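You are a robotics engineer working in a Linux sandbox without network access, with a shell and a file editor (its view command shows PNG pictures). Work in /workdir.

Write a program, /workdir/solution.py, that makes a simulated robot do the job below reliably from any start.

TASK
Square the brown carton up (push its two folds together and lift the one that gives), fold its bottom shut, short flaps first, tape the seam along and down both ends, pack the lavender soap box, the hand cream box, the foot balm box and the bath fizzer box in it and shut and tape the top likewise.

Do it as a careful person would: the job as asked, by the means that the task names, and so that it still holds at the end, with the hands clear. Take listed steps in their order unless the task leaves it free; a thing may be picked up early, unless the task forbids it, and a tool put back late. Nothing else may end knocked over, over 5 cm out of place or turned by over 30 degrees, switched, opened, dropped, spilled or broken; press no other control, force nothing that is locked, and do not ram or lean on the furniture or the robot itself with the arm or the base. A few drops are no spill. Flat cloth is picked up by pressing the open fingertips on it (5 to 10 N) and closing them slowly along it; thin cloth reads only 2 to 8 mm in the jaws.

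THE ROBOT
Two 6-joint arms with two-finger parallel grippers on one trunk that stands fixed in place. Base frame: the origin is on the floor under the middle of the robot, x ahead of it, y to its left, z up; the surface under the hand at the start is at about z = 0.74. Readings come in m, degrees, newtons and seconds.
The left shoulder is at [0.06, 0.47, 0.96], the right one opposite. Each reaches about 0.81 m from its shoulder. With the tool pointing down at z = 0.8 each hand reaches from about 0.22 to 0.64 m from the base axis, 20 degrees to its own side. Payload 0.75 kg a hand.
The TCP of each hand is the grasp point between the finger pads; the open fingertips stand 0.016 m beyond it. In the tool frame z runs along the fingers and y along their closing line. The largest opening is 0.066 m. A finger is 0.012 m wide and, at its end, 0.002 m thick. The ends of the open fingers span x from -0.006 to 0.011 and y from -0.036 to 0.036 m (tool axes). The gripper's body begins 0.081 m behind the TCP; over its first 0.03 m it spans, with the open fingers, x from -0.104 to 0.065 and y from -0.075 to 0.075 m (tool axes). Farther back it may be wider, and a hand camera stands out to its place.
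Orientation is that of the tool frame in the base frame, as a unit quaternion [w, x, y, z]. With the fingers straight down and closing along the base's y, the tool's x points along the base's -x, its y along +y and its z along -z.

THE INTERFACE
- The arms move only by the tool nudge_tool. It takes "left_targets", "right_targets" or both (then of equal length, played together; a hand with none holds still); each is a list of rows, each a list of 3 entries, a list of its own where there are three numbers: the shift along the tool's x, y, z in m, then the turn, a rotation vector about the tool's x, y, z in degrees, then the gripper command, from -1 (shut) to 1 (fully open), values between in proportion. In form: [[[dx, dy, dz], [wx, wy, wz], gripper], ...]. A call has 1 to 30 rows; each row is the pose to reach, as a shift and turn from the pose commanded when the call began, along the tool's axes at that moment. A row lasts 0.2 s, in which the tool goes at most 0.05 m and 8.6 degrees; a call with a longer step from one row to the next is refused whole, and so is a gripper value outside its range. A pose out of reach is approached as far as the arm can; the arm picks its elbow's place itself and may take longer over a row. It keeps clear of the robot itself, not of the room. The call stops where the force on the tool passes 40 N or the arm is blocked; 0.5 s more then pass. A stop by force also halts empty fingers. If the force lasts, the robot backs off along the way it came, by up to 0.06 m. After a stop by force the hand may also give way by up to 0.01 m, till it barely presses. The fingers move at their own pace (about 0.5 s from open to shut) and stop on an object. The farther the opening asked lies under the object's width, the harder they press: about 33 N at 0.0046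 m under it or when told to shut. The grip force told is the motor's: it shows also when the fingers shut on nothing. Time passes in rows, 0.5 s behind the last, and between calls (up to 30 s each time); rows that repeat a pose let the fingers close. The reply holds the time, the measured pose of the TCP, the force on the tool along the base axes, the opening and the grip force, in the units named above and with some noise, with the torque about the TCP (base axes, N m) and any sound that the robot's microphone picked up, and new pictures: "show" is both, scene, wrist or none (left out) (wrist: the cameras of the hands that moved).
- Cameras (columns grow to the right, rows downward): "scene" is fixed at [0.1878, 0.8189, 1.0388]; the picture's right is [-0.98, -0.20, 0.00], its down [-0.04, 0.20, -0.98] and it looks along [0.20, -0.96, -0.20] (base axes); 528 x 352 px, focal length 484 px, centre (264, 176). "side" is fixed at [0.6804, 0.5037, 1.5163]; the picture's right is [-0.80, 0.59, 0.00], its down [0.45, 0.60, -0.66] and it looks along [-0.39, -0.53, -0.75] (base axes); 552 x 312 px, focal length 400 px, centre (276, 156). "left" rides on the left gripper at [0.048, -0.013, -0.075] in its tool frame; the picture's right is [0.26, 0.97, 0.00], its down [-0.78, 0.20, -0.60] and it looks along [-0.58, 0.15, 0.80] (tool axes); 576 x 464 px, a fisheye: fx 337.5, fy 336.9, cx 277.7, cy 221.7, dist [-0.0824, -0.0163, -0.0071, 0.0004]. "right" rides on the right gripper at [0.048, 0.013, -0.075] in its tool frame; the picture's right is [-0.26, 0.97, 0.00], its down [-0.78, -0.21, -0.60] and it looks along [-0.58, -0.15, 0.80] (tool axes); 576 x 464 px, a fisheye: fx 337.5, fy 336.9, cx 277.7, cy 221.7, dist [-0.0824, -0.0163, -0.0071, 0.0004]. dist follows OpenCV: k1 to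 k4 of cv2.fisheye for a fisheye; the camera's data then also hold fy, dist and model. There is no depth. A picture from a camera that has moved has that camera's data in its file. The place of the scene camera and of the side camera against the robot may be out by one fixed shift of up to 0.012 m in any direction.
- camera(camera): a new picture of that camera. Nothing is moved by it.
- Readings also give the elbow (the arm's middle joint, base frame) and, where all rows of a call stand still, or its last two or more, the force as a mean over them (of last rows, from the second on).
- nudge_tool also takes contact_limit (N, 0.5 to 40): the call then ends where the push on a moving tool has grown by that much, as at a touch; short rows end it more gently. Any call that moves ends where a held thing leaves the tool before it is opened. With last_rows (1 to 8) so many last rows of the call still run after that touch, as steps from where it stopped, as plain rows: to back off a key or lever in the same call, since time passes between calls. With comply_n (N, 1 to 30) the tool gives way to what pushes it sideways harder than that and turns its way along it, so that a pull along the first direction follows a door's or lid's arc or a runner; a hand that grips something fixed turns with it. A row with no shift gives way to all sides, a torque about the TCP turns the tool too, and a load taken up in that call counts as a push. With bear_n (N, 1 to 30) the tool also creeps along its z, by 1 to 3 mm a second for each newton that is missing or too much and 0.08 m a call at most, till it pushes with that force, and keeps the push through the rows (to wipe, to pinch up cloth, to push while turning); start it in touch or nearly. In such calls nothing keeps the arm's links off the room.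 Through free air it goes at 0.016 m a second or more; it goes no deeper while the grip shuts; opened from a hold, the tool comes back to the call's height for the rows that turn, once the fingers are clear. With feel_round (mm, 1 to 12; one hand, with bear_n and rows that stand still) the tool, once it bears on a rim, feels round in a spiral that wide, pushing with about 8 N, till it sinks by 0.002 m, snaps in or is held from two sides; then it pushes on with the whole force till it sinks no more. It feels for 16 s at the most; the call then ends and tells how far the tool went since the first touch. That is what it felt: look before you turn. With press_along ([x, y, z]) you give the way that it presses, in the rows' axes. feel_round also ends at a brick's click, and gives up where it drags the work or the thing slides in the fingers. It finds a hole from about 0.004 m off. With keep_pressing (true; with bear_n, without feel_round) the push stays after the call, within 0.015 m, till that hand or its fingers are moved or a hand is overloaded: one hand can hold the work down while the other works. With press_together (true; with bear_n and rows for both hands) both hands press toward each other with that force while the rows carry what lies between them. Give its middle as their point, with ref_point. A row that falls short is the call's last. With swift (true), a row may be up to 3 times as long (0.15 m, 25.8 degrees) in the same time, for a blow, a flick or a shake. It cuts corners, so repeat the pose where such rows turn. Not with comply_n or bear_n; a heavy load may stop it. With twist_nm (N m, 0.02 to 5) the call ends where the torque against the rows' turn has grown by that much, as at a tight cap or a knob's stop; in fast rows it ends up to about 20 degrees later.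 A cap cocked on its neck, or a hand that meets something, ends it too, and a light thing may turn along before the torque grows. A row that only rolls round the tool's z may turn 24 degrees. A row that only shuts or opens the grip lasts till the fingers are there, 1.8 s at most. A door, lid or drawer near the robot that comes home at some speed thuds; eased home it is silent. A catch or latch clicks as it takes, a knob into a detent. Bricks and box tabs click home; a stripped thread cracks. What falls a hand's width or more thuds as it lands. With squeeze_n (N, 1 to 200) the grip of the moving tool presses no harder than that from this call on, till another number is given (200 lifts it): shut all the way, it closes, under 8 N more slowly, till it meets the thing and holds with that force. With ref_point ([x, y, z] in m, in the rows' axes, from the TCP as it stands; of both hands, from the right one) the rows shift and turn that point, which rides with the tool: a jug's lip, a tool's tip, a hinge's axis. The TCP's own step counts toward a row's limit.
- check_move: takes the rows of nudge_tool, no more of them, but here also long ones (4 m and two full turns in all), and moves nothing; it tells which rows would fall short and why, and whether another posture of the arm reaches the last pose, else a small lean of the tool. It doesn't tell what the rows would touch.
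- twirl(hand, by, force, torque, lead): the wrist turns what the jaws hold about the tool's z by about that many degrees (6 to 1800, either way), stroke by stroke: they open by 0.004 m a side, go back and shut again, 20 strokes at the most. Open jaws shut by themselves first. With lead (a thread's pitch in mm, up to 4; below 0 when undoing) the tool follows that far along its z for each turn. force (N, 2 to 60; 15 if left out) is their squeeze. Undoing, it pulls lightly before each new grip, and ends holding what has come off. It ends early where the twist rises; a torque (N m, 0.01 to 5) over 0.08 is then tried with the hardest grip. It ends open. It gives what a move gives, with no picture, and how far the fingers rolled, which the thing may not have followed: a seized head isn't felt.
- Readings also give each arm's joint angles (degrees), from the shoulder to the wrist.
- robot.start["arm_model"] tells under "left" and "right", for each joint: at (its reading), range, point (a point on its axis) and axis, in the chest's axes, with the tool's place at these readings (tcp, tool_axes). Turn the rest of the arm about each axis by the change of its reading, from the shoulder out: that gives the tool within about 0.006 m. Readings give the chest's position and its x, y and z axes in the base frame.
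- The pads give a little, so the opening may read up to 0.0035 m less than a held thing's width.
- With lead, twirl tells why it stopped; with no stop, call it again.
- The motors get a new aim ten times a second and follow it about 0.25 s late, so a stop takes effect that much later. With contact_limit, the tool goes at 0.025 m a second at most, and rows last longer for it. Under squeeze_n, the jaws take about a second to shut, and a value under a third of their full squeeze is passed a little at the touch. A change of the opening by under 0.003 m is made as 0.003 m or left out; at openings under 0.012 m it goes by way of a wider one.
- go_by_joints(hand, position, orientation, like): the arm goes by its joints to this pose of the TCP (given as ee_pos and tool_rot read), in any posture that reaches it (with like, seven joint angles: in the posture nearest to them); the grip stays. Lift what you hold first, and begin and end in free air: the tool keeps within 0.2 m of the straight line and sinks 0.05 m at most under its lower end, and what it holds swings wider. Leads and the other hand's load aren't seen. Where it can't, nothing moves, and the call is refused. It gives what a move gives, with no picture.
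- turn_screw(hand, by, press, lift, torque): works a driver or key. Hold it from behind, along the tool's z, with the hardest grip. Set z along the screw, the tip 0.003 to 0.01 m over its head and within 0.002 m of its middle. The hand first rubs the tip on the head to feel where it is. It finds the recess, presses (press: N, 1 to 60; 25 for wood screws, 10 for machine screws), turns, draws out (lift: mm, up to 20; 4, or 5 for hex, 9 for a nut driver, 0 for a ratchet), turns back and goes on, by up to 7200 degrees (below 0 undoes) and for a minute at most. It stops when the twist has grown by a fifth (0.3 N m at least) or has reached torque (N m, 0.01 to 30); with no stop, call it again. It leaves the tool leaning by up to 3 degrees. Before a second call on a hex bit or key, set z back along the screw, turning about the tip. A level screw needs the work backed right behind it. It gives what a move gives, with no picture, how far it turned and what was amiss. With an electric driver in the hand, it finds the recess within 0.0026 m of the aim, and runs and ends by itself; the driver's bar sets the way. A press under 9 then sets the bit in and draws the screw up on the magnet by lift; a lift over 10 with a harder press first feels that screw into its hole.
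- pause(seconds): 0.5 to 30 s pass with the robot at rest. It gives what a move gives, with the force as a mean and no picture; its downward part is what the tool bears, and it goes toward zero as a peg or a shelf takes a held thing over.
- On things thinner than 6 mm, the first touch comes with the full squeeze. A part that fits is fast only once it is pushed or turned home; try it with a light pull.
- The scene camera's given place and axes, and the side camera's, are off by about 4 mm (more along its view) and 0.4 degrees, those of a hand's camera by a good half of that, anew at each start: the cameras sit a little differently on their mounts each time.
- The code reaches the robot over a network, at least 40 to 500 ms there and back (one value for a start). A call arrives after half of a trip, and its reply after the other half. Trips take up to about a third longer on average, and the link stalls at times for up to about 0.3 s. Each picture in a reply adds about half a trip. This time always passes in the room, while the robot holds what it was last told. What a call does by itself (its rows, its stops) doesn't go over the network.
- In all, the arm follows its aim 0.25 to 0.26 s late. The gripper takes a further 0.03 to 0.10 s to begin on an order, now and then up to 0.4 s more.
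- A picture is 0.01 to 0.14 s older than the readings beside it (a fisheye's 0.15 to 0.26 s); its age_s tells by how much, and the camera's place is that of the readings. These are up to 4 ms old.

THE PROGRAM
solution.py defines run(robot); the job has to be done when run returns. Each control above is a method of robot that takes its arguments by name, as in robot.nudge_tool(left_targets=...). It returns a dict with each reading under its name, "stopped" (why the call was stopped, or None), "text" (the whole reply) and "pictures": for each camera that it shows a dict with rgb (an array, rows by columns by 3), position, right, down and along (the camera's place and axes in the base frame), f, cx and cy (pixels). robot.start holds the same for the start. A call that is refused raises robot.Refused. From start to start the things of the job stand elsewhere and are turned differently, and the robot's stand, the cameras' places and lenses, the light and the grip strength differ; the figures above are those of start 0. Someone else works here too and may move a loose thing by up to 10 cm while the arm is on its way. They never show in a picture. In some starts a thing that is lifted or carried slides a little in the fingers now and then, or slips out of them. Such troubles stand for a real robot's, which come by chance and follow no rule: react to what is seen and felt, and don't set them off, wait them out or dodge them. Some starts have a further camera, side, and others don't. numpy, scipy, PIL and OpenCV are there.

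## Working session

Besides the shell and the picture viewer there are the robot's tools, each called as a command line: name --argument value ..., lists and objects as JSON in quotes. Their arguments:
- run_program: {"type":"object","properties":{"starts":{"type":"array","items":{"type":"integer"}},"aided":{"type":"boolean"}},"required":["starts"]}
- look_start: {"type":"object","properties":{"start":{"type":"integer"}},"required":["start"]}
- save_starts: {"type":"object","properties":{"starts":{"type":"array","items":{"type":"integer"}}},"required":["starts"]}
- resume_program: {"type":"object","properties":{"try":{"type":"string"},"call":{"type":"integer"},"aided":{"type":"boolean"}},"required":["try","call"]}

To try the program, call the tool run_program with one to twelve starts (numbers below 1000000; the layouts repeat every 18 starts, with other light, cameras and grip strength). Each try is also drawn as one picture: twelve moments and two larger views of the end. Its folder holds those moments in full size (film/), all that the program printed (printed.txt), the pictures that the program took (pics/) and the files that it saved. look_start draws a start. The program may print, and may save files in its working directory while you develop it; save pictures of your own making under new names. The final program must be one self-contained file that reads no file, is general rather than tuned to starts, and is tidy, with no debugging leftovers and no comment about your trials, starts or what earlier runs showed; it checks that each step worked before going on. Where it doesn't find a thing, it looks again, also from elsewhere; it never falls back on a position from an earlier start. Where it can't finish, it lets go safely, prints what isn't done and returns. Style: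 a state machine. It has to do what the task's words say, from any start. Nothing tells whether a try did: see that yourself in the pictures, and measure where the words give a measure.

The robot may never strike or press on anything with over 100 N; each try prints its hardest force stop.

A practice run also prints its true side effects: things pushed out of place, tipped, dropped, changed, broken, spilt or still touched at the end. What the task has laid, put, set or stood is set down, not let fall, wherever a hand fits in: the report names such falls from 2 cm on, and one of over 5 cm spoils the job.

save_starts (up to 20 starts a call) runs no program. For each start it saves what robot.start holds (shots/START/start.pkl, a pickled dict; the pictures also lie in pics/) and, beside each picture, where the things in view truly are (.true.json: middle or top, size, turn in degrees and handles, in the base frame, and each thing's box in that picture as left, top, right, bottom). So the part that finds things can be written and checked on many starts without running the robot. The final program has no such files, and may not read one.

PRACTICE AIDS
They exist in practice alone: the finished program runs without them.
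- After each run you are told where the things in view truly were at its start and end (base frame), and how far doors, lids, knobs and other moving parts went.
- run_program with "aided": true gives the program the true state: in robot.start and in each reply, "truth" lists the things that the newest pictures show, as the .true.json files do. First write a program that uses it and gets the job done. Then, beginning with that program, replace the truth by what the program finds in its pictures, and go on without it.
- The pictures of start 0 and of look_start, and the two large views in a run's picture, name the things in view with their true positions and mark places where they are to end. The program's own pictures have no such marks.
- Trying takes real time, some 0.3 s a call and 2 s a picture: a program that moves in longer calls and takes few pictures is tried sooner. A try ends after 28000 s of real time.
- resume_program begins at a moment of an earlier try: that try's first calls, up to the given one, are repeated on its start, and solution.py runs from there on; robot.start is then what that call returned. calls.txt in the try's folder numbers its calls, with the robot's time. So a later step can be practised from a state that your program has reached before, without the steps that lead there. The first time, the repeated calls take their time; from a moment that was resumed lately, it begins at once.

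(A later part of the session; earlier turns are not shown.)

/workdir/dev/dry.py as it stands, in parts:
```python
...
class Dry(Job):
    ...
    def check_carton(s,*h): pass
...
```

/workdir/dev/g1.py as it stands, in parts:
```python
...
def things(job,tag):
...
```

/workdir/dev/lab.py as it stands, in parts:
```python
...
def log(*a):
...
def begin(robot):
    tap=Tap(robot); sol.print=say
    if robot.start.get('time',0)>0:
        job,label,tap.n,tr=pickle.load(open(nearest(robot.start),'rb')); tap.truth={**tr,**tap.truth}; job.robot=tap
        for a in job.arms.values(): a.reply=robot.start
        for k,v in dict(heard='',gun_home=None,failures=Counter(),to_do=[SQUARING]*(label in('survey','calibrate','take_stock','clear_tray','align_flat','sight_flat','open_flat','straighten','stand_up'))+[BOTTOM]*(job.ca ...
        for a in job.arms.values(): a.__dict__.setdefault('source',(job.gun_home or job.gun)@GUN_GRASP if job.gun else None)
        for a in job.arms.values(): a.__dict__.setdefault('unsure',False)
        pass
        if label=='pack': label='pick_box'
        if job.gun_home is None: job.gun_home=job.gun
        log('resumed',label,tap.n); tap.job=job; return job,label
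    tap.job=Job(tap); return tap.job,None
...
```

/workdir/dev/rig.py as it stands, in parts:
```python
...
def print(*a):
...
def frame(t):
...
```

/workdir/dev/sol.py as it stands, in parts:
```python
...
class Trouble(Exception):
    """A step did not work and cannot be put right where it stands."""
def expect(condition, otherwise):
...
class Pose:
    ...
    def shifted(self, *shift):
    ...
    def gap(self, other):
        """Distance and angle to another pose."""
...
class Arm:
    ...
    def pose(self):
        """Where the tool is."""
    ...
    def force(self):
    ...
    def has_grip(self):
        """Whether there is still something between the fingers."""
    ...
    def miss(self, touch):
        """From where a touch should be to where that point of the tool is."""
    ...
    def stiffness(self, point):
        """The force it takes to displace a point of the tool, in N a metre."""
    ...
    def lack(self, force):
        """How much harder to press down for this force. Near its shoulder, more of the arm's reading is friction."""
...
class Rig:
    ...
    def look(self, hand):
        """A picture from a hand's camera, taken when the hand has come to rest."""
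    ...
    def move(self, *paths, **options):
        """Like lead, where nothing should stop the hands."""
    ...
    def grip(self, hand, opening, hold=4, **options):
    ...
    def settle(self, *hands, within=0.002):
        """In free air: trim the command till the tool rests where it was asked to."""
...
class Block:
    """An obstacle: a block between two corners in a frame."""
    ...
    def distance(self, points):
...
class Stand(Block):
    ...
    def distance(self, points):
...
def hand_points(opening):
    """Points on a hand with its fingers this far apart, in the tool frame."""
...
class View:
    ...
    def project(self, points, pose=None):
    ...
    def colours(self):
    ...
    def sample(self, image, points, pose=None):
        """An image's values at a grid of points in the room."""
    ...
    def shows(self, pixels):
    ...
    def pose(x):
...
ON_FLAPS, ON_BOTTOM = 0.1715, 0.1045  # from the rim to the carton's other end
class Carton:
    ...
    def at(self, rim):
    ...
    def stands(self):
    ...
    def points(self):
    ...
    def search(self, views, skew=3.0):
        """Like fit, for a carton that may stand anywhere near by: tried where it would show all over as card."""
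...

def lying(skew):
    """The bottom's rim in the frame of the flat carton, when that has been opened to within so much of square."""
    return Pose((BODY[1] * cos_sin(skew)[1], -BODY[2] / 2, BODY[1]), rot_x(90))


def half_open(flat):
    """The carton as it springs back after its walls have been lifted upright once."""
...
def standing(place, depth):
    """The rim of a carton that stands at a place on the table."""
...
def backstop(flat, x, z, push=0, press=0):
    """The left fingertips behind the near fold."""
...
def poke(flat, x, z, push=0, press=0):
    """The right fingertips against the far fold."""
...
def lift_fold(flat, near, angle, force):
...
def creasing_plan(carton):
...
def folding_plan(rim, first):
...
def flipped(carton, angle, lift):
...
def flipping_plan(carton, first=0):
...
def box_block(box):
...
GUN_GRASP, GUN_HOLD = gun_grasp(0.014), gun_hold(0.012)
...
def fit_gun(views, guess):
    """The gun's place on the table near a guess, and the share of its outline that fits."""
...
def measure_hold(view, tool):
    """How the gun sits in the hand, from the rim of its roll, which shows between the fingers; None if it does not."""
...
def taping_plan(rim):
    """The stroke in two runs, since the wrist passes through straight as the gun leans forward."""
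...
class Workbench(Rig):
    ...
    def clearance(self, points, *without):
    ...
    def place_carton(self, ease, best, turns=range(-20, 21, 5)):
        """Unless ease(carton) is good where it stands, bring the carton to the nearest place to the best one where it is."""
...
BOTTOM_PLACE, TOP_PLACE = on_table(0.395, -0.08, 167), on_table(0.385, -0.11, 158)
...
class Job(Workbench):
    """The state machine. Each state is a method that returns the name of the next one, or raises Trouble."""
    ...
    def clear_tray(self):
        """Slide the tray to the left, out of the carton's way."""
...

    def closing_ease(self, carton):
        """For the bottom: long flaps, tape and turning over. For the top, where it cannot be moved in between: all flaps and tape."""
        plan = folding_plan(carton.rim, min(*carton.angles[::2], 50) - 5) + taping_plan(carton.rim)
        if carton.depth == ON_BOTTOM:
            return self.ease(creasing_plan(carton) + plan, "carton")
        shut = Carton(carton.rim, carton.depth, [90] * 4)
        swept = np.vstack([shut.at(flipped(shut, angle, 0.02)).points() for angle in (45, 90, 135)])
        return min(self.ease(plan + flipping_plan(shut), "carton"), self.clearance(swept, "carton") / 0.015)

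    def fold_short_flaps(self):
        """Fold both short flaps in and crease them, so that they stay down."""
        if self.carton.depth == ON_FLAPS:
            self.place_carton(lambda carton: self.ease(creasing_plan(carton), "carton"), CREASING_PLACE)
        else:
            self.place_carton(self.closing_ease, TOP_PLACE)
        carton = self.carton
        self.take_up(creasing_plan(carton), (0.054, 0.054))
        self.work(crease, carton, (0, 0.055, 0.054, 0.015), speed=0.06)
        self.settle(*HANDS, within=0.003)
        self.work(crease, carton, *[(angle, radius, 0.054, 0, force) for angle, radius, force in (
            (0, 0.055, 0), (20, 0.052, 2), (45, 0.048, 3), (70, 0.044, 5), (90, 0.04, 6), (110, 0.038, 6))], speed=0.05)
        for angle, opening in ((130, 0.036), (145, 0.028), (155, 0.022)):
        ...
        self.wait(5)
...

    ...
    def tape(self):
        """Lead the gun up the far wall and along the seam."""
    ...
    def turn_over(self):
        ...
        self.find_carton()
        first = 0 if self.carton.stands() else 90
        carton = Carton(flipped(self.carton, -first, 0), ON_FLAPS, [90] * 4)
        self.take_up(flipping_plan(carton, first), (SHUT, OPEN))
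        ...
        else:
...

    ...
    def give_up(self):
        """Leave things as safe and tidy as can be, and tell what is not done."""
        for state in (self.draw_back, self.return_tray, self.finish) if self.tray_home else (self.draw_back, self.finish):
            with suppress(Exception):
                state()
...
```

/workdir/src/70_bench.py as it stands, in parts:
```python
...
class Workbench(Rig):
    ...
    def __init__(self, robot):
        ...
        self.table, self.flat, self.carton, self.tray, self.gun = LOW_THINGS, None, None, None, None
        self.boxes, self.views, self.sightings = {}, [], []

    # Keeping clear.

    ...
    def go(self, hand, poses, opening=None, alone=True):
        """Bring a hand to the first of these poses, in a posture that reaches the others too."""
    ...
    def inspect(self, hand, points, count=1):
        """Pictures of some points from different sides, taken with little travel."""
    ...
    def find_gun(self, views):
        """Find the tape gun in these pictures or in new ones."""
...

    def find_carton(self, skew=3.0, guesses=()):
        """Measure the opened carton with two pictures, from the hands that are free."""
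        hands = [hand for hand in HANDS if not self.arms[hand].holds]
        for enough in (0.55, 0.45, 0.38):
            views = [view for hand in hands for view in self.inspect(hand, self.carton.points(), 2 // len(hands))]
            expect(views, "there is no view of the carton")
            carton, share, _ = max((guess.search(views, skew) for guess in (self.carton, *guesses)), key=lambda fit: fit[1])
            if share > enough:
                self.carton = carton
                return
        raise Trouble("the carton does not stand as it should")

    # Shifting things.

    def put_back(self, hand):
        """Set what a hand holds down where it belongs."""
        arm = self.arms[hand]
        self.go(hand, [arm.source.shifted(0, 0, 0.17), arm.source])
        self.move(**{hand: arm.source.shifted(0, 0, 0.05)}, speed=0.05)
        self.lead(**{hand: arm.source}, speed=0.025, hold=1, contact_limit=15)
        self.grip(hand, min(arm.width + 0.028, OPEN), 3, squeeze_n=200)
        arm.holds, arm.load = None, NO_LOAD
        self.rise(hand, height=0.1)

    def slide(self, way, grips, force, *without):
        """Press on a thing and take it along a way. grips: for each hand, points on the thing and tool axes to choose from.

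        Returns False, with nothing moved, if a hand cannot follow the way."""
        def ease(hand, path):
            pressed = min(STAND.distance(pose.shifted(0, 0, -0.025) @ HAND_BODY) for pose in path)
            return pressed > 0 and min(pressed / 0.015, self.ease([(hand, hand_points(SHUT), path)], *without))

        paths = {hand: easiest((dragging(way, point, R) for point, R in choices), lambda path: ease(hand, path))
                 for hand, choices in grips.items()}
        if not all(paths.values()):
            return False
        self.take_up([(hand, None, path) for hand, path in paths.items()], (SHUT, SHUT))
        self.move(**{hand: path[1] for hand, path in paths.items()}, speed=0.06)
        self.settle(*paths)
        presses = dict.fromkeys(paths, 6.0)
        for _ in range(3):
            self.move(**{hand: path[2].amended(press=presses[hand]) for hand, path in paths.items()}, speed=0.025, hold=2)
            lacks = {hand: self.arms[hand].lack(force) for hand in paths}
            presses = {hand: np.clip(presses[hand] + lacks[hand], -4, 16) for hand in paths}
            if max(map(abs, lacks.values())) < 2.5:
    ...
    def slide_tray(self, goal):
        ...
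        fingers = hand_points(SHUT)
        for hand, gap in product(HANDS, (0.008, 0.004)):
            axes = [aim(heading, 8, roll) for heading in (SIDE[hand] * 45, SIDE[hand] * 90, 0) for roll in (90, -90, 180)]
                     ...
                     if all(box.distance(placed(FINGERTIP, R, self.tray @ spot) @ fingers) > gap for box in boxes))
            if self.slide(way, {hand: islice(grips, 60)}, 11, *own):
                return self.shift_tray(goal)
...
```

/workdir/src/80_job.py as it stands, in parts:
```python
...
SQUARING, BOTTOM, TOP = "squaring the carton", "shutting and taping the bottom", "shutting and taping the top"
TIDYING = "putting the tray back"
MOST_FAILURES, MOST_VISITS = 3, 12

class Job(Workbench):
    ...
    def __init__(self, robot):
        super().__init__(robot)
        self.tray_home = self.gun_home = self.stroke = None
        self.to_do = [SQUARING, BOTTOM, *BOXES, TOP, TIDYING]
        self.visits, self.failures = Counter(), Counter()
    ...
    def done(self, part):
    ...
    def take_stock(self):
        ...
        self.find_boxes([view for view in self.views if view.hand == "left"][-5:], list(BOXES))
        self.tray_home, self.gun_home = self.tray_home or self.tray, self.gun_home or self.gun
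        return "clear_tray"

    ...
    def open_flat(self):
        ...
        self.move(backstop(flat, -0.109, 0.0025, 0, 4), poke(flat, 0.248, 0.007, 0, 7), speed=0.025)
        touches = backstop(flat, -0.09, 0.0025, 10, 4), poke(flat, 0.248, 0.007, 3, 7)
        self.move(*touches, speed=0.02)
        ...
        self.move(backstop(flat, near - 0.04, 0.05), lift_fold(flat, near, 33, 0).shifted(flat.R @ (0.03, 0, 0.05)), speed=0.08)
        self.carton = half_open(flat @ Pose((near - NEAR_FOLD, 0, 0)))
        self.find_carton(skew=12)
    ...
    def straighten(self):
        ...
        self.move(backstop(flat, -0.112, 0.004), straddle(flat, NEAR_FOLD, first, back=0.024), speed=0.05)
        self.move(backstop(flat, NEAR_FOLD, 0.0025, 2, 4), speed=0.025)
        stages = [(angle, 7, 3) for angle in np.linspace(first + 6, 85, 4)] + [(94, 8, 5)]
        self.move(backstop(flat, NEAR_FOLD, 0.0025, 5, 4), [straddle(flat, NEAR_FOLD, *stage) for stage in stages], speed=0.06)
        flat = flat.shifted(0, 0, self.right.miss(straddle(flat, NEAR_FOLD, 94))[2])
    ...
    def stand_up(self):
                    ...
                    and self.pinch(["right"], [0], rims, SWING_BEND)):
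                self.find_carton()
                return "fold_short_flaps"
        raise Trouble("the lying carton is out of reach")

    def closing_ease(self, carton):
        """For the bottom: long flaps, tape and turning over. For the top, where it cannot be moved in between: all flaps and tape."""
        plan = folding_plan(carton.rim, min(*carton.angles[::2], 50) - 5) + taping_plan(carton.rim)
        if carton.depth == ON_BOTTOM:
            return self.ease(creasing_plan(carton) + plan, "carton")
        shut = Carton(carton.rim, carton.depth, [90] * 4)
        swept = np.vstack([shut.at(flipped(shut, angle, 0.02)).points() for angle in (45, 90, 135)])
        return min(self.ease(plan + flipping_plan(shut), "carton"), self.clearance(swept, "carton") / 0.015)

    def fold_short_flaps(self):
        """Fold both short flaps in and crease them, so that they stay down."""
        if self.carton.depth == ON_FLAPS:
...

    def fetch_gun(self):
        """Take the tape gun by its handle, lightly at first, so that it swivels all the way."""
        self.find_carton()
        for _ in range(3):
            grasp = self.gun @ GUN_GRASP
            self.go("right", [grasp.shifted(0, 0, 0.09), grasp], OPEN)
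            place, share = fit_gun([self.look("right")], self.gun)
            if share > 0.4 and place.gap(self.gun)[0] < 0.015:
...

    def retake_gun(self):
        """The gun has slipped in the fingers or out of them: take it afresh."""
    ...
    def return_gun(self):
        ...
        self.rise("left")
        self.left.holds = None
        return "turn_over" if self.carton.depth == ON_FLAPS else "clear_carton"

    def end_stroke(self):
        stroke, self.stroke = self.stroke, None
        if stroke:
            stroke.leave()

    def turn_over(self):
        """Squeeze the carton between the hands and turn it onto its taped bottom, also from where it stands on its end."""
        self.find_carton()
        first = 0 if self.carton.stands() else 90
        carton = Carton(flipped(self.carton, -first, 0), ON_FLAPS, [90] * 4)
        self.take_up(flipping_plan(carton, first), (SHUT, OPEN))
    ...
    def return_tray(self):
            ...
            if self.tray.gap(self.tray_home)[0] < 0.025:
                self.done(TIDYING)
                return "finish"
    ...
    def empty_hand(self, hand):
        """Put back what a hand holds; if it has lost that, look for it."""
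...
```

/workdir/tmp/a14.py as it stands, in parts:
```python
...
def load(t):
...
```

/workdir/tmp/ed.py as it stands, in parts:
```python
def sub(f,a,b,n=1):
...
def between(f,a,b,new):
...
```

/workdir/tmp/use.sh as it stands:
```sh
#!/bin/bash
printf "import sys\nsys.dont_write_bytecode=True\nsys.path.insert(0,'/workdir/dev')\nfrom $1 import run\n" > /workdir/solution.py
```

```bash
cd /workdir/tmp && cat ed.py && python3 - <<'E'
from ed import *
sub('60','''def lying(skew):''','''def shows_tape(views, rim):
    """Whether a band runs along the seam that is yellower than the card on both its sides, or that glares."""
    for view, middle in product(views, np.arange(-0.018, 0.019, 0.003)):
        grid = rim @ np.array([[(x, middle + y, BOARD) for x in np.linspace(-0.085, 0.085, 30)] for y in (-0.035, -0.015, 0.015, 0.035)])
        red, _, blue = view.sample(view.colours(), grid).transpose(2, 0, 1)
        a, b, c, d = (red - blue) / (red + blue + 20)
        contrast = np.sqrt(np.maximum((b - a) * (c - d), 0)) - 2 * np.abs(a - d)
        if np.percentile(contrast * view.shows(view.project(grid)).all(0), 75) > 0.04:
            return True
    return False


def lying(skew):''')
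between('70','''    def find_carton(self''','''    # Shifting things.''','''    def find_carton(self, skew=3.0, guesses=()):
        """Measure the opened carton with two pictures, from the hands that are free. Returns the pictures.

        Shut and bottom up, it has the outline that it has upright and open; then the tape tells which it is."""
        hands = [hand for hand in HANDS if not self.arms[hand].holds]
        for enough in (0.55, 0.45, 0.38):
            views = [view for hand in hands for view in self.inspect(hand, self.carton.points(), 2 // len(hands))]
            expect(views, "there is no view of the carton")
            fits = [guess.search(views, skew)[:2] for guess in (self.carton, *guesses)]
            if len({carton.depth for carton, _ in fits}) > 1:
                fits = [(carton, share) for carton, share in fits
                        if not carton.stands() or (carton.depth == ON_FLAPS) == shows_tape(views, standing(carton.rim, ON_FLAPS))]
            carton, share = max(fits, key=lambda fit: fit[1], default=(None, 0))
            if share > enough:
                self.carton = carton
                return views
        raise Trouble("the carton does not stand as it should")

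    # Shifting things.

    def eased(self, hand, frame, force):
        """The frame of a piece of work, raised so far that a hand pressing down in it does so with no more than this force."""
        arm = self.arms[hand]
        return frame.shifted(0, 0, -min(arm.lack(force), 0) * np.linalg.inv(arm.stiffness(FINGERTIP))[2, 2])

    def take_gun(self):
        """Take the tape gun by its handle, lightly at first, so that it swivels all the way."""
        for _ in range(3):
            grasp = self.gun @ GUN_GRASP
            self.go("right", [grasp.shifted(0, 0, 0.09), grasp], OPEN)
            place, share = fit_gun([self.look("right")], self.gun)
            if share > 0.4 and place.gap(self.gun)[0] < 0.015:
                break
            self.find_gun([])
        else:
            raise Trouble("the tape gun does not lie where it was seen")
        self.gun, grasp = place, place @ GUN_GRASP
        self.move(right=[grasp.shifted(0, 0, 0.05), grasp.shifted(0, 0, 0.01)], speed=0.06, opening=0.046)
        self.settle("right")
        self.move(right=grasp, speed=0.025, hold=1)
        self.settle("right", within=0.003)
        self.grip("right", SHUT, 8, squeeze_n=SWIVEL_SQUEEZE)
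        expect(abs(self.right.width - HANDLE_WIDTH) < 0.005, "the fingers are not on the gun's handle")
        self.right.holds, self.right.load, self.right.source = "tape gun", GUN_LOAD, self.gun_home @ GUN_GRASP
        self.move(right=grasp.shifted(0, 0, 0.15), speed=0.05, hold=2)
        self.grip("right", SHUT, 4, squeeze_n=200)

@@''')
E
grep -n "@@" -A4 ../src/70_bench.py
```

```text
def sub(f,a,b,n=1):
    import glob
    f=glob.glob('/workdir/src/%s*'%f)[0] if not f.startswith('/') else f
    s=open(f).read(); assert s.count(a)==n,(f,a,s.count(a)); open(f,'w').write(s.replace(a,b))
def between(f,a,b,new):
    "replace from the start of a up to the start of b"
    import glob
    f=glob.glob('/workdir/src/%s*'%f)[0] if not f.startswith('/') else f
    s=open(f).read(); assert s.count(a)==1,(f,a,s.count(a)); i=s.index(a); j=s.index(b,i+1) if b else len(s); open(f,'w').write(s[:i]+new+s[j:])
238:@@    # Shifting things.
239-
240-    def put_back(self, hand):
241-        """Set what a hand holds down where it belongs."""
242-        arm = self.arms[hand]
```

```bash
cd /workdir/tmp && python3 - <<'E'
from ed import *
sub('70','@@    # Shifting things.\n\n','')
sub('70','''        self.right.holds, self.right.load, self.right.source = "tape gun", GUN_LOAD, self.gun_home @ GUN_GRASP
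''','''        self.gun_home = self.gun_home or place
        self.right.holds, self.right.load, self.right.source = "tape gun", GUN_LOAD, self.gun_home @ GUN_GRASP
''')
sub('70','''        self.boxes, self.views, self.sightings = {}, [], []
''','''        self.boxes, self.views, self.sightings = {}, [], []
        self.tray_home = self.gun_home = None
''')
sub('70','''    def slide(self, way, grips, force, *without):
        """Press on a thing and take it along a way. grips: for each hand, points on the thing and tool axes to choose from.

        Returns False, with nothing moved, if a hand cannot follow the way."""
        def ease(hand, path):
            pressed = min(STAND.distance(pose.shifted(0, 0, -0.025) @ HAND_BODY) for pose in path)
            return pressed > 0 and min(pressed / 0.015, self.ease([(hand, hand_points(SHUT), path)], *without))
''','''    def slide(self, way, grips, force, *without, riders=()):
        """Press on a thing, between the blocks that ride on it, and take it along a way.

        grips: for each hand, points on the thing and tool axes to choose from. Returns False if a hand cannot follow the way."""
        def ease(hand, path):
            room = min([STAND.distance(pose.shifted(0, 0, -0.025) @ HAND_BODY) for pose in path]
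                       + [block.distance(path[2] @ hand_points(SHUT)) for block in riders])
            return room > 0 and min(room / 0.015, self.ease([(hand, hand_points(SHUT), path)], *without))
''')
sub('70','''            lacks = {hand: self.arms[hand].lack(force) for hand in paths}
''','''            expect(all(self.arms[hand].miss(path[2])[2] < 0.012 for hand, path in paths.items()), "a fingertip is held up")
            lacks = {hand: self.arms[hand].lack(force) for hand in paths}
''')
sub('70','''        for hand, gap in product(HANDS, (0.008, 0.004)):''','''        for hand, gap in product(HANDS, (0.011, 0.008, 0.004)):''')
sub('70','''11, *own):''','''11, *own, riders=boxes):''')
sub('80','''        self.tray_home = self.gun_home = self.stroke = None
''','''        self.stroke = None
''')
sub('80','''        self.tray_home, self.gun_home = self.tray_home or self.tray, self.gun_home or self.gun
''','''        self.tray_home = self.tray_home or self.tray
''')
sub('80','''TIDYING = "putting the tray back"
''','''GUN_BACK, TRAY_BACK = "putting the tape gun back", "putting the tray back"
''')
sub('80','TOP, TIDYING]','TOP, GUN_BACK, TRAY_BACK]')
sub('80','self.done(TIDYING)','self.done(TRAY_BACK)')
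between('80','''        touches = backstop(flat, -0.09''','''        self.carton = half_open(flat @''','''        beside = self.eased("left", flat, 10)
        touches = backstop(beside, -0.09, 0.0025, 10, 4), poke(flat, 0.248, 0.007, 3, 7)
        self.move(*touches, speed=0.02)
        near, far = ((flat.inv() @ (self.arms[hand].pose @ touch.point))[0] for hand, touch in zip(HANDS, touches))
        expect(abs(far - near - 0.337) < 0.012, "the fingers are not on both folds")
        self.move(backstop(beside, near, 0.0025, max(0.7 * force, 10), 5), poke(flat, far - 0.001, 0.025, force, 1), speed=0.03, hold=1)
        self.move(backstop(beside, near, 0.0025, force / 2, 4), [lift_fold(flat, near, a, force) for a in (25, 45, 65, 90)], speed=0.04)
        self.move(backstop(beside, near, 0.0025, 0, 3), [lift_fold(flat, near, a, 2) for a in (75, 60, 45, 33)], speed=0.06)
        self.move(backstop(flat, near - 0.04, 0.05), lift_fold(flat, near, 33, 0).shifted(flat.R @ (0.03, 0, 0.05)), speed=0.08)
''')
sub('80','''        self.move(backstop(flat, NEAR_FOLD, 0.0025, 2, 4), speed=0.025)
''','''        beside = self.eased("left", flat, 3)
        self.move(backstop(beside, NEAR_FOLD, 0.0025, 2, 4), speed=0.025)
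''')
sub('80','self.move(backstop(flat, NEAR_FOLD, 0.0025, 5, 4), [straddle','self.move(backstop(beside, NEAR_FOLD, 0.0025, 5, 4), [straddle')
between('80','''    def fetch_gun(self):''','''    def retake_gun''','''    def fetch_gun(self):
        """Measure the carton under the left hand and take the tape gun."""
        self.find_carton()
        self.take_gun()
        return "tape" if self.right.has_grip() and measure_hold(self.look("right"), self.right.pose) else "retake_gun"

''')
sub('80','''        self.left.holds = None
        return "turn_over" if self.carton.depth == ON_FLAPS else "clear_carton"
''','''        self.left.holds = None
        return "check_tape"

    def check_tape(self):
        """See that the tape lies on the seam and holds the flaps down by itself."""
        part = BOTTOM if self.carton.depth == ON_FLAPS else TOP
        for _ in range(2):
            views = self.find_carton(guesses=[Carton(self.carton.rim, self.carton.depth, (45, 90) * 2)])
            if shows_tape(views, self.carton.rim):
                return "turn_over" if part == BOTTOM else "clear_carton"
        self.to_do.append(part)
        return "fold_long_flaps"
''')
sub('80','''its end."""
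        self.find_carton()
''','''its end."""
''')
sub('80','''belongs."""
        self.find_carton()
        carton, home''','''belongs."""
        carton, home''')
sub('80','''            self.find_carton()
        return "return_tray"
''','''            self.find_carton()
        return "check_gun"

    def check_gun(self):
        """See that the tape gun lies where it was taken from, and lay it there if not."""
        while self.gun_home:
            self.find_gun([])
            if np.all(np.array(self.gun.gap(self.gun_home)) < (0.035, 20)):
                break
            self.take_gun()
            self.empty_hand("right")
            return "check_gun"
        self.done(GUN_BACK)
        return "return_tray"
''')
E
grep -n "def ease\b" -A3 ../src/70_bench.py | head -5; sed -n '/def check_gun/,/def return_tray/p' ../src/80_job.py
```

```text
34:    def ease(self, plan, *without, besides=()):
35-        """How comfortably a plan can be carried out: 1 is ample, 0 is not at all."""
36-        tracks = []
37-        for hand, _, poses in plan:
--
    def check_gun(self):
        """See that the tape gun lies where it was taken from, and lay it there if not."""
        while self.gun_home:
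            self.find_gun([])
            if np.all(np.array(self.gun.gap(self.gun_home)) < (0.035, 20)):
                break
            self.take_gun()
            self.empty_hand("right")
            return "check_gun"
        self.done(GUN_BACK)
        return "return_tray"

    def return_tray(self):
```

```bash
cd /workdir/tmp && python3 - <<'E'
from ed import *
between('80','''        while self.gun_home:''','''        self.done(GUN_BACK)''','''        if self.gun_home:
            self.find_gun([])
            if np.any(np.array(self.gun.gap(self.gun_home)) > (0.035, 20)):
                self.take_gun()
                self.empty_hand("right")
                return "check_gun"
''')
sub('80','''        for state in (self.draw_back, self.return_tray, self.finish) if self.tray_home else (self.draw_back, self.finish):
''','''        tidying = (self.check_gun, self.return_tray) if self.tray_home else ()
        for state in (self.draw_back, *tidying, self.finish):
''')
between('80','''    def closing_ease''','''    def fold_short_flaps''','''    def turning_ease(self, carton):
        shut = Carton(carton.rim, carton.depth, [90] * 4)
        swept = np.vstack([shut.at(flipped(shut, angle, 0.02)).points() for angle in (45, 90, 135)])
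        room = self.clearance(swept, "carton") / 0.015
        return room > 0 and min(room, self.ease(flipping_plan(shut), "carton"))

    def closing_ease(self, carton):
        """For the bottom: long flaps, tape and turning over. For the top, where it cannot be moved in between: all flaps and tape."""
        plan = folding_plan(carton.rim, min(*carton.angles[::2], 50) - 5) + taping_plan(carton.rim)
        if carton.depth == ON_BOTTOM:
            return self.ease(creasing_plan(carton) + plan, "carton")
        ease = self.ease(plan, "carton")
        return ease and min(ease, self.turning_ease(carton))

''')
sub('80','''        first = 0 if self.carton.stands() else 90
''','''        if self.carton.stands() and not self.turning_ease(self.carton):
            self.place_carton(self.turning_ease, BOTTOM_PLACE)
        first = 0 if self.carton.stands() else 90
''')
E
cd /workdir && sed -i 's/\[TOP,TIDYING\]/[TOP,GUN_BACK,TRAY_BACK]/' dev/lab.py && grep -n "TIDYING" -r dev/*.py src | grep -v "dev/sol.py"; bash tmp/build.sh; sed -n 40,80p dev/g1.py | cut -c1-200; (for s in 0 5; do python3 dev/dry.py 053 $s > /tmp/dry$s.txt 2>&1 & done; wait; grep -c . /tmp/dry0.txt /tmp/dry5.txt; grep -i "trouble\|failed\|error" /tmp/dry[05].txt | head; tail -3 /tmp/dry0.txt)
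```

```text
    wrap_method(Carton,'search',fitted)
    def init(s,*a):
        Exception.__init__(s,*a); log('   TROUBLE',*a,[f.name for f in traceback.extract_stack() if 'sol.py' in f.filename][-5:]); st(J)
    Trouble.__init__=init
    if hasattr(cfg,'hook'): cfg.hook(J,globals())
    state=getattr(cfg,'FROM',None) or label or 'survey'; first=True
    try:
        while state and (first or state not in cfg.UNTIL):
            if not first: snap(J,state)
            first=False; t0=time.process_time(); was=state
            state=J.step(state); log('   cpu %.1f'%(time.process_time()-t0))
            if was not in ('survey','fetch_gun','tape','pick_box') or state=='draw_back':
                try: things(J,was)
                except Exception as e: log('   things failed',repr(e))
        if state: snap(J,state)
    except Exception: log(traceback.format_exc())
/tmp/dry0.txt:17
/tmp/dry5.txt:17
/tmp/dry0.txt:TypeError: Dry.slide() got an unexpected keyword argument 'riders'
/tmp/dry5.txt:TypeError: Dry.slide() got an unexpected keyword argument 'riders'
    if self.slide(way, {hand: islice(grips, 60)}, 11, *own, riders=boxes):
       ~~~~~~~~~~^^^^^^^^^^^^^^^^^^^^^^^^^^^^^^^^^^^^^^^^^^^^^^^^^^^^^^^^
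TypeError: Dry.slide() got an unexpected keyword argument 'riders'
```

```bash
cd /workdir && cat dev/dry.py | cut -c1-220
```

```text
"""planning dry run on pickled layouts: python3 dev/dry.py run k"""
import sys,time,os; sys.dont_write_bytecode=True; sys.path.insert(0,'/workdir/dev')
import sol
from sol import *
import fake,pickle,lab
np.set_printoptions(precision=3,suppress=True,linewidth=170)
SOFT=('fingers','long flaps do','not square','come down')
def expect_(c,m):
    if not c and not any(w in m for w in SOFT): raise Trouble(m)
sol.expect=expect_; sol.measure_hold=lambda *a:GUN_HOLD
class Dry(Job):
    def look(s,hand): s.wait(); return None
    def inspect(s,hand,points,count=1):
        v=Job.inspect(s,hand,points,count)
        if len(v)<count: print('    FEW VIEWS',hand,len(v))
        return v
    def step(s,state):
        s.visits[state]+=1; return getattr(s,state)()
    def find_carton(s,*a,**k):
        for h in HANDS: s.inspect(h,s.carton.points())
    def check_carton(s,*h): pass
    def find_tray(s,v): pass
    def sight(s,hand,name,count): s.park(hand); return count
    def learn(s): pass
    def find_boxes(s,v,n):
        if not s.boxes: Job.find_boxes(s,v,n)
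    def carry_carton(s,goal):
        a=s.carton.rim; r=Job.carry_carton(s,goal); print('    carry',a.p,round(a.yaw),'->',s.carton.rim.p,round(s.carton.rim.yaw),'goal',goal.p,round(goal.yaw)); return r
    def pinch(s,h,f,rims,b=0):
        r=Job.pinch(s,h,f,rims,b)
        if r: print('    pinched to',rims[-1].p,round(rims[-1].yaw))
        return r
    def slide(s,way,grips,*a):
        r=Job.slide(s,way,grips,*a); print('    slide',list(grips),way[0].p,round(way[0].yaw),'->',way[-1].p,round(way[-1].yaw),r); return r
    def tape(s): s.go("right", taping_plan(s.carton.rim)[0][2]); return "tape_end"
    def tape_end(s): s.stroke=None; s.rise('right',height=.1); return 'return_gun'
if __name__=='__main__':
  for k in sys.argv[2:]:
    j,t=pickle.load(open(f'/workdir/runs/{sys.argv[1]}_start{k}/job.pkl','rb')); f=fake.Fake('start1')
    f.cmd={h:a.sent for h,a in j.arms.items()}; f.q={h:a.read_joints() for h,a in j.arms.items()}
    s=Dry(f); s.__dict__.update({n:v for n,v in j.__dict__.items() if n not in('robot','things')})
    for a in s.arms.values(): a.holds=None; a.source=None; a.unsure=False
    Arm.has_grip=lambda a:True
    state='take_stock'; print('=== layout',k); f0,m0=sol.fit_gun,sol.match_top
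    try:
      while state:
        t0=time.process_time(); r0=f.r['time']; sol.print=lambda *a:None; was=state; state=s.step(state)
        if was=='take_stock': sol.fit_gun=lambda v,g:(g,1); sol.match_top=lambda v,b,n,*a:(n,1); print('  gun',s.gun.p,round(s.gun.yaw),'table',s.table.outline[:,0].min(0),s.table.outline[:,0].max(0))
        extra=''
        if was=='sight_flat': extra=s.squaring_ease(s.flat)
        if was=='fold_long_flaps': extra=s.closing_ease(s.carton)
        print('  %s cpu %.0f robot %.0f'%(was,time.process_time()-t0,f.r['time']-r0),extra)
        if s.visits[was]>6: raise Trouble('loop')
    except Trouble as e: print('  TROUBLE in',state,e)
    s.robot=None; pickle.dump((s,state),open(f'/tmp/dry{k}.pkl','wb')); sol.fit_gun,sol.match_top=f0,m0
```

```bash
cd /workdir && python3 - <<'E'
s=open('dev/dry.py').read()
s=s.replace("def slide(s,way,grips,*a):\n        r=Job.slide(s,way,grips,*a);","def slide(s,way,grips,*a,**k):\n        r=Job.slide(s,way,grips,*a,**k);")
s=s.replace("sol.measure_hold=lambda *a:GUN_HOLD","sol.measure_hold=lambda *a:GUN_HOLD; sol.shows_tape=lambda *a:True")
s=s.replace("    def check_carton(s,*h): pass\n","    def find_gun(s,v):\n        if v: Job.find_gun(s,v)\n")
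s=s.replace("'come down')","'come down','held up')")
open('dev/dry.py','w').write(s)
E
(for s in 0 5; do python3 dev/dry.py 053 $s > /tmp/dry$s.txt 2>&1 & done; wait; grep -i "trouble\|failed\|error" /tmp/dry[05].txt | head; cat /tmp/dry0.txt | cut -c1-150)
```

```text
=== layout 0
  gun [ 0.419 -0.544  0.74 ] -12 table [ 0.175 -0.8  ] [0.865 0.39 ]
  take_stock cpu 8 robot 0 
    slide ['left'] [0.376 0.191 0.74 ] 147 -> [0.38  0.295 0.74 ] 147 True
  clear_tray cpu 1 robot 36 
    slide ['left', 'right'] [ 0.372 -0.093  0.74 ] -2 -> [ 0.375 -0.08   0.74 ] -90 True
  align_flat cpu 1 robot 31 
  sight_flat cpu 0 robot 12 1.0
  open_flat cpu 0 robot 40 
  straighten cpu 0 robot 38 
    pinched to [ 0.38  -0.1    0.909] -70
  stand_up cpu 1 robot 38 
  fold_short_flaps cpu 0 robot 32 
    pinched to [ 0.395 -0.08   0.91 ] 167
    carry [ 0.38  -0.1    0.911] 110 -> [ 0.395 -0.08   0.911] 167 goal [ 0.395 -0.08   0.911] 167
  fold_long_flaps cpu 1 robot 62 1.0
  fetch_gun cpu 0 robot 33 
  tape cpu 0 robot 5 
  tape_end cpu 0 robot 2 
  return_gun cpu 0 robot 16 
  check_tape cpu 0 robot 7 
  turn_over cpu 1 robot 60 
    pinched to [ 0.32  -0.003  0.844] -172
    carry [ 0.395 -0.08   0.845] 167 -> [ 0.32  -0.003  0.845] -172 goal [ 0.32  -0.003  0.845] -172
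  spread_flaps cpu 2 robot 65 
  pick_box cpu 0 robot 26 
  set_box cpu 0 robot 22 
  pick_box cpu 0 robot 22 
  set_box cpu 0 robot 19 
  pick_box cpu 0 robot 26 
  set_box cpu 0 robot 23 
  pick_box cpu 0 robot 22 
  set_box cpu 0 robot 25 
    pinched to [ 0.385 -0.11   0.844] 158
    carry [ 0.32  -0.003  0.845] -172 -> [ 0.385 -0.11   0.845] 158 goal [ 0.385 -0.11   0.845] 158
  fold_short_flaps cpu 1 robot 66 
  fold_long_flaps cpu 0 robot 29 1.0
  fetch_gun cpu 0 robot 37 
  tape cpu 0 robot 5 
  tape_end cpu 0 robot 2 
  return_gun cpu 0 robot 16 
  check_tape cpu 0 robot 8 
  clear_carton cpu 0 robot 0 
  check_gun cpu 0 robot 0 
    slide ['left'] [0.38  0.288 0.74 ] 147 -> [0.376 0.182 0.74 ] 147 True
  return_tray cpu 0 robot 37 
  finish cpu 0 robot 7 
```

```bash
cd /workdir && cat > tmp/a35.py <<'E'
import sys,re; sys.path.insert(0,'/workdir/tmp')
from a14 import *
class Stop(Exception): pass
for d in sorted(glob.glob('/workdir/runs/09[68]_start*')):
    m=re.search(r'SNAP clear_tray call (\d+) t ([\d.]+)',open(d+'/log.txt').read())
    j=load(m.group(2))
    def take(plan,o):
        h,_,path=plan[0]; boxes = [Block(place, *box_block(BOXES[name])) for name, place in j.boxes.items()]
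        print(d[-11:],h,np.round(1e3*(j.tray.inv()@path[2].at)),'gap %.0f'%(1e3*min(b.distance(path[2]@hand_points(SHUT)) for b in boxes)),'ease %.2f'%j.ease([(h,hand_points(SHUT),path)],'tray',*j.boxes),'%.0fs'%(time.time()-t0)); raise Stop
    j.take_up=take; t0=time.time()
    try: j.clear_tray()
    except Stop: pass
E
python3 tmp/a35.py; bash tmp/use.sh g1; cat solution.py | head
```

```text
096_start17 left [  6. -15.   4.] gap 17 ease 1.00 0s
096_start18 left [ 0. -0.  4.] gap 15 ease 1.00 0s
096_start22 left [7. 7. 4.] gap 15 ease 1.00 0s
096_start30 left [18. -2.  4.] gap 18 ease 1.00 1s
098_start21 left [13. -1.  4.] gap 11 ease 1.00 0s
098_start26 left [ 0. -1.  4.] gap 15 ease 1.00 0s
098_start28 left [6. 4. 4.] gap 15 ease 1.00 0s
098_start29 left [ 5. -5.  4.] gap 16 ease 1.00 0s
098_start31 left [  4. -11.   4.] gap 15 ease 1.00 0s
098_start34 left [20. -9.  4.] gap 7 ease 1.00 1s
import sys
sys.dont_write_bytecode=True
sys.path.insert(0,'/workdir/dev')
from g1 import run
```

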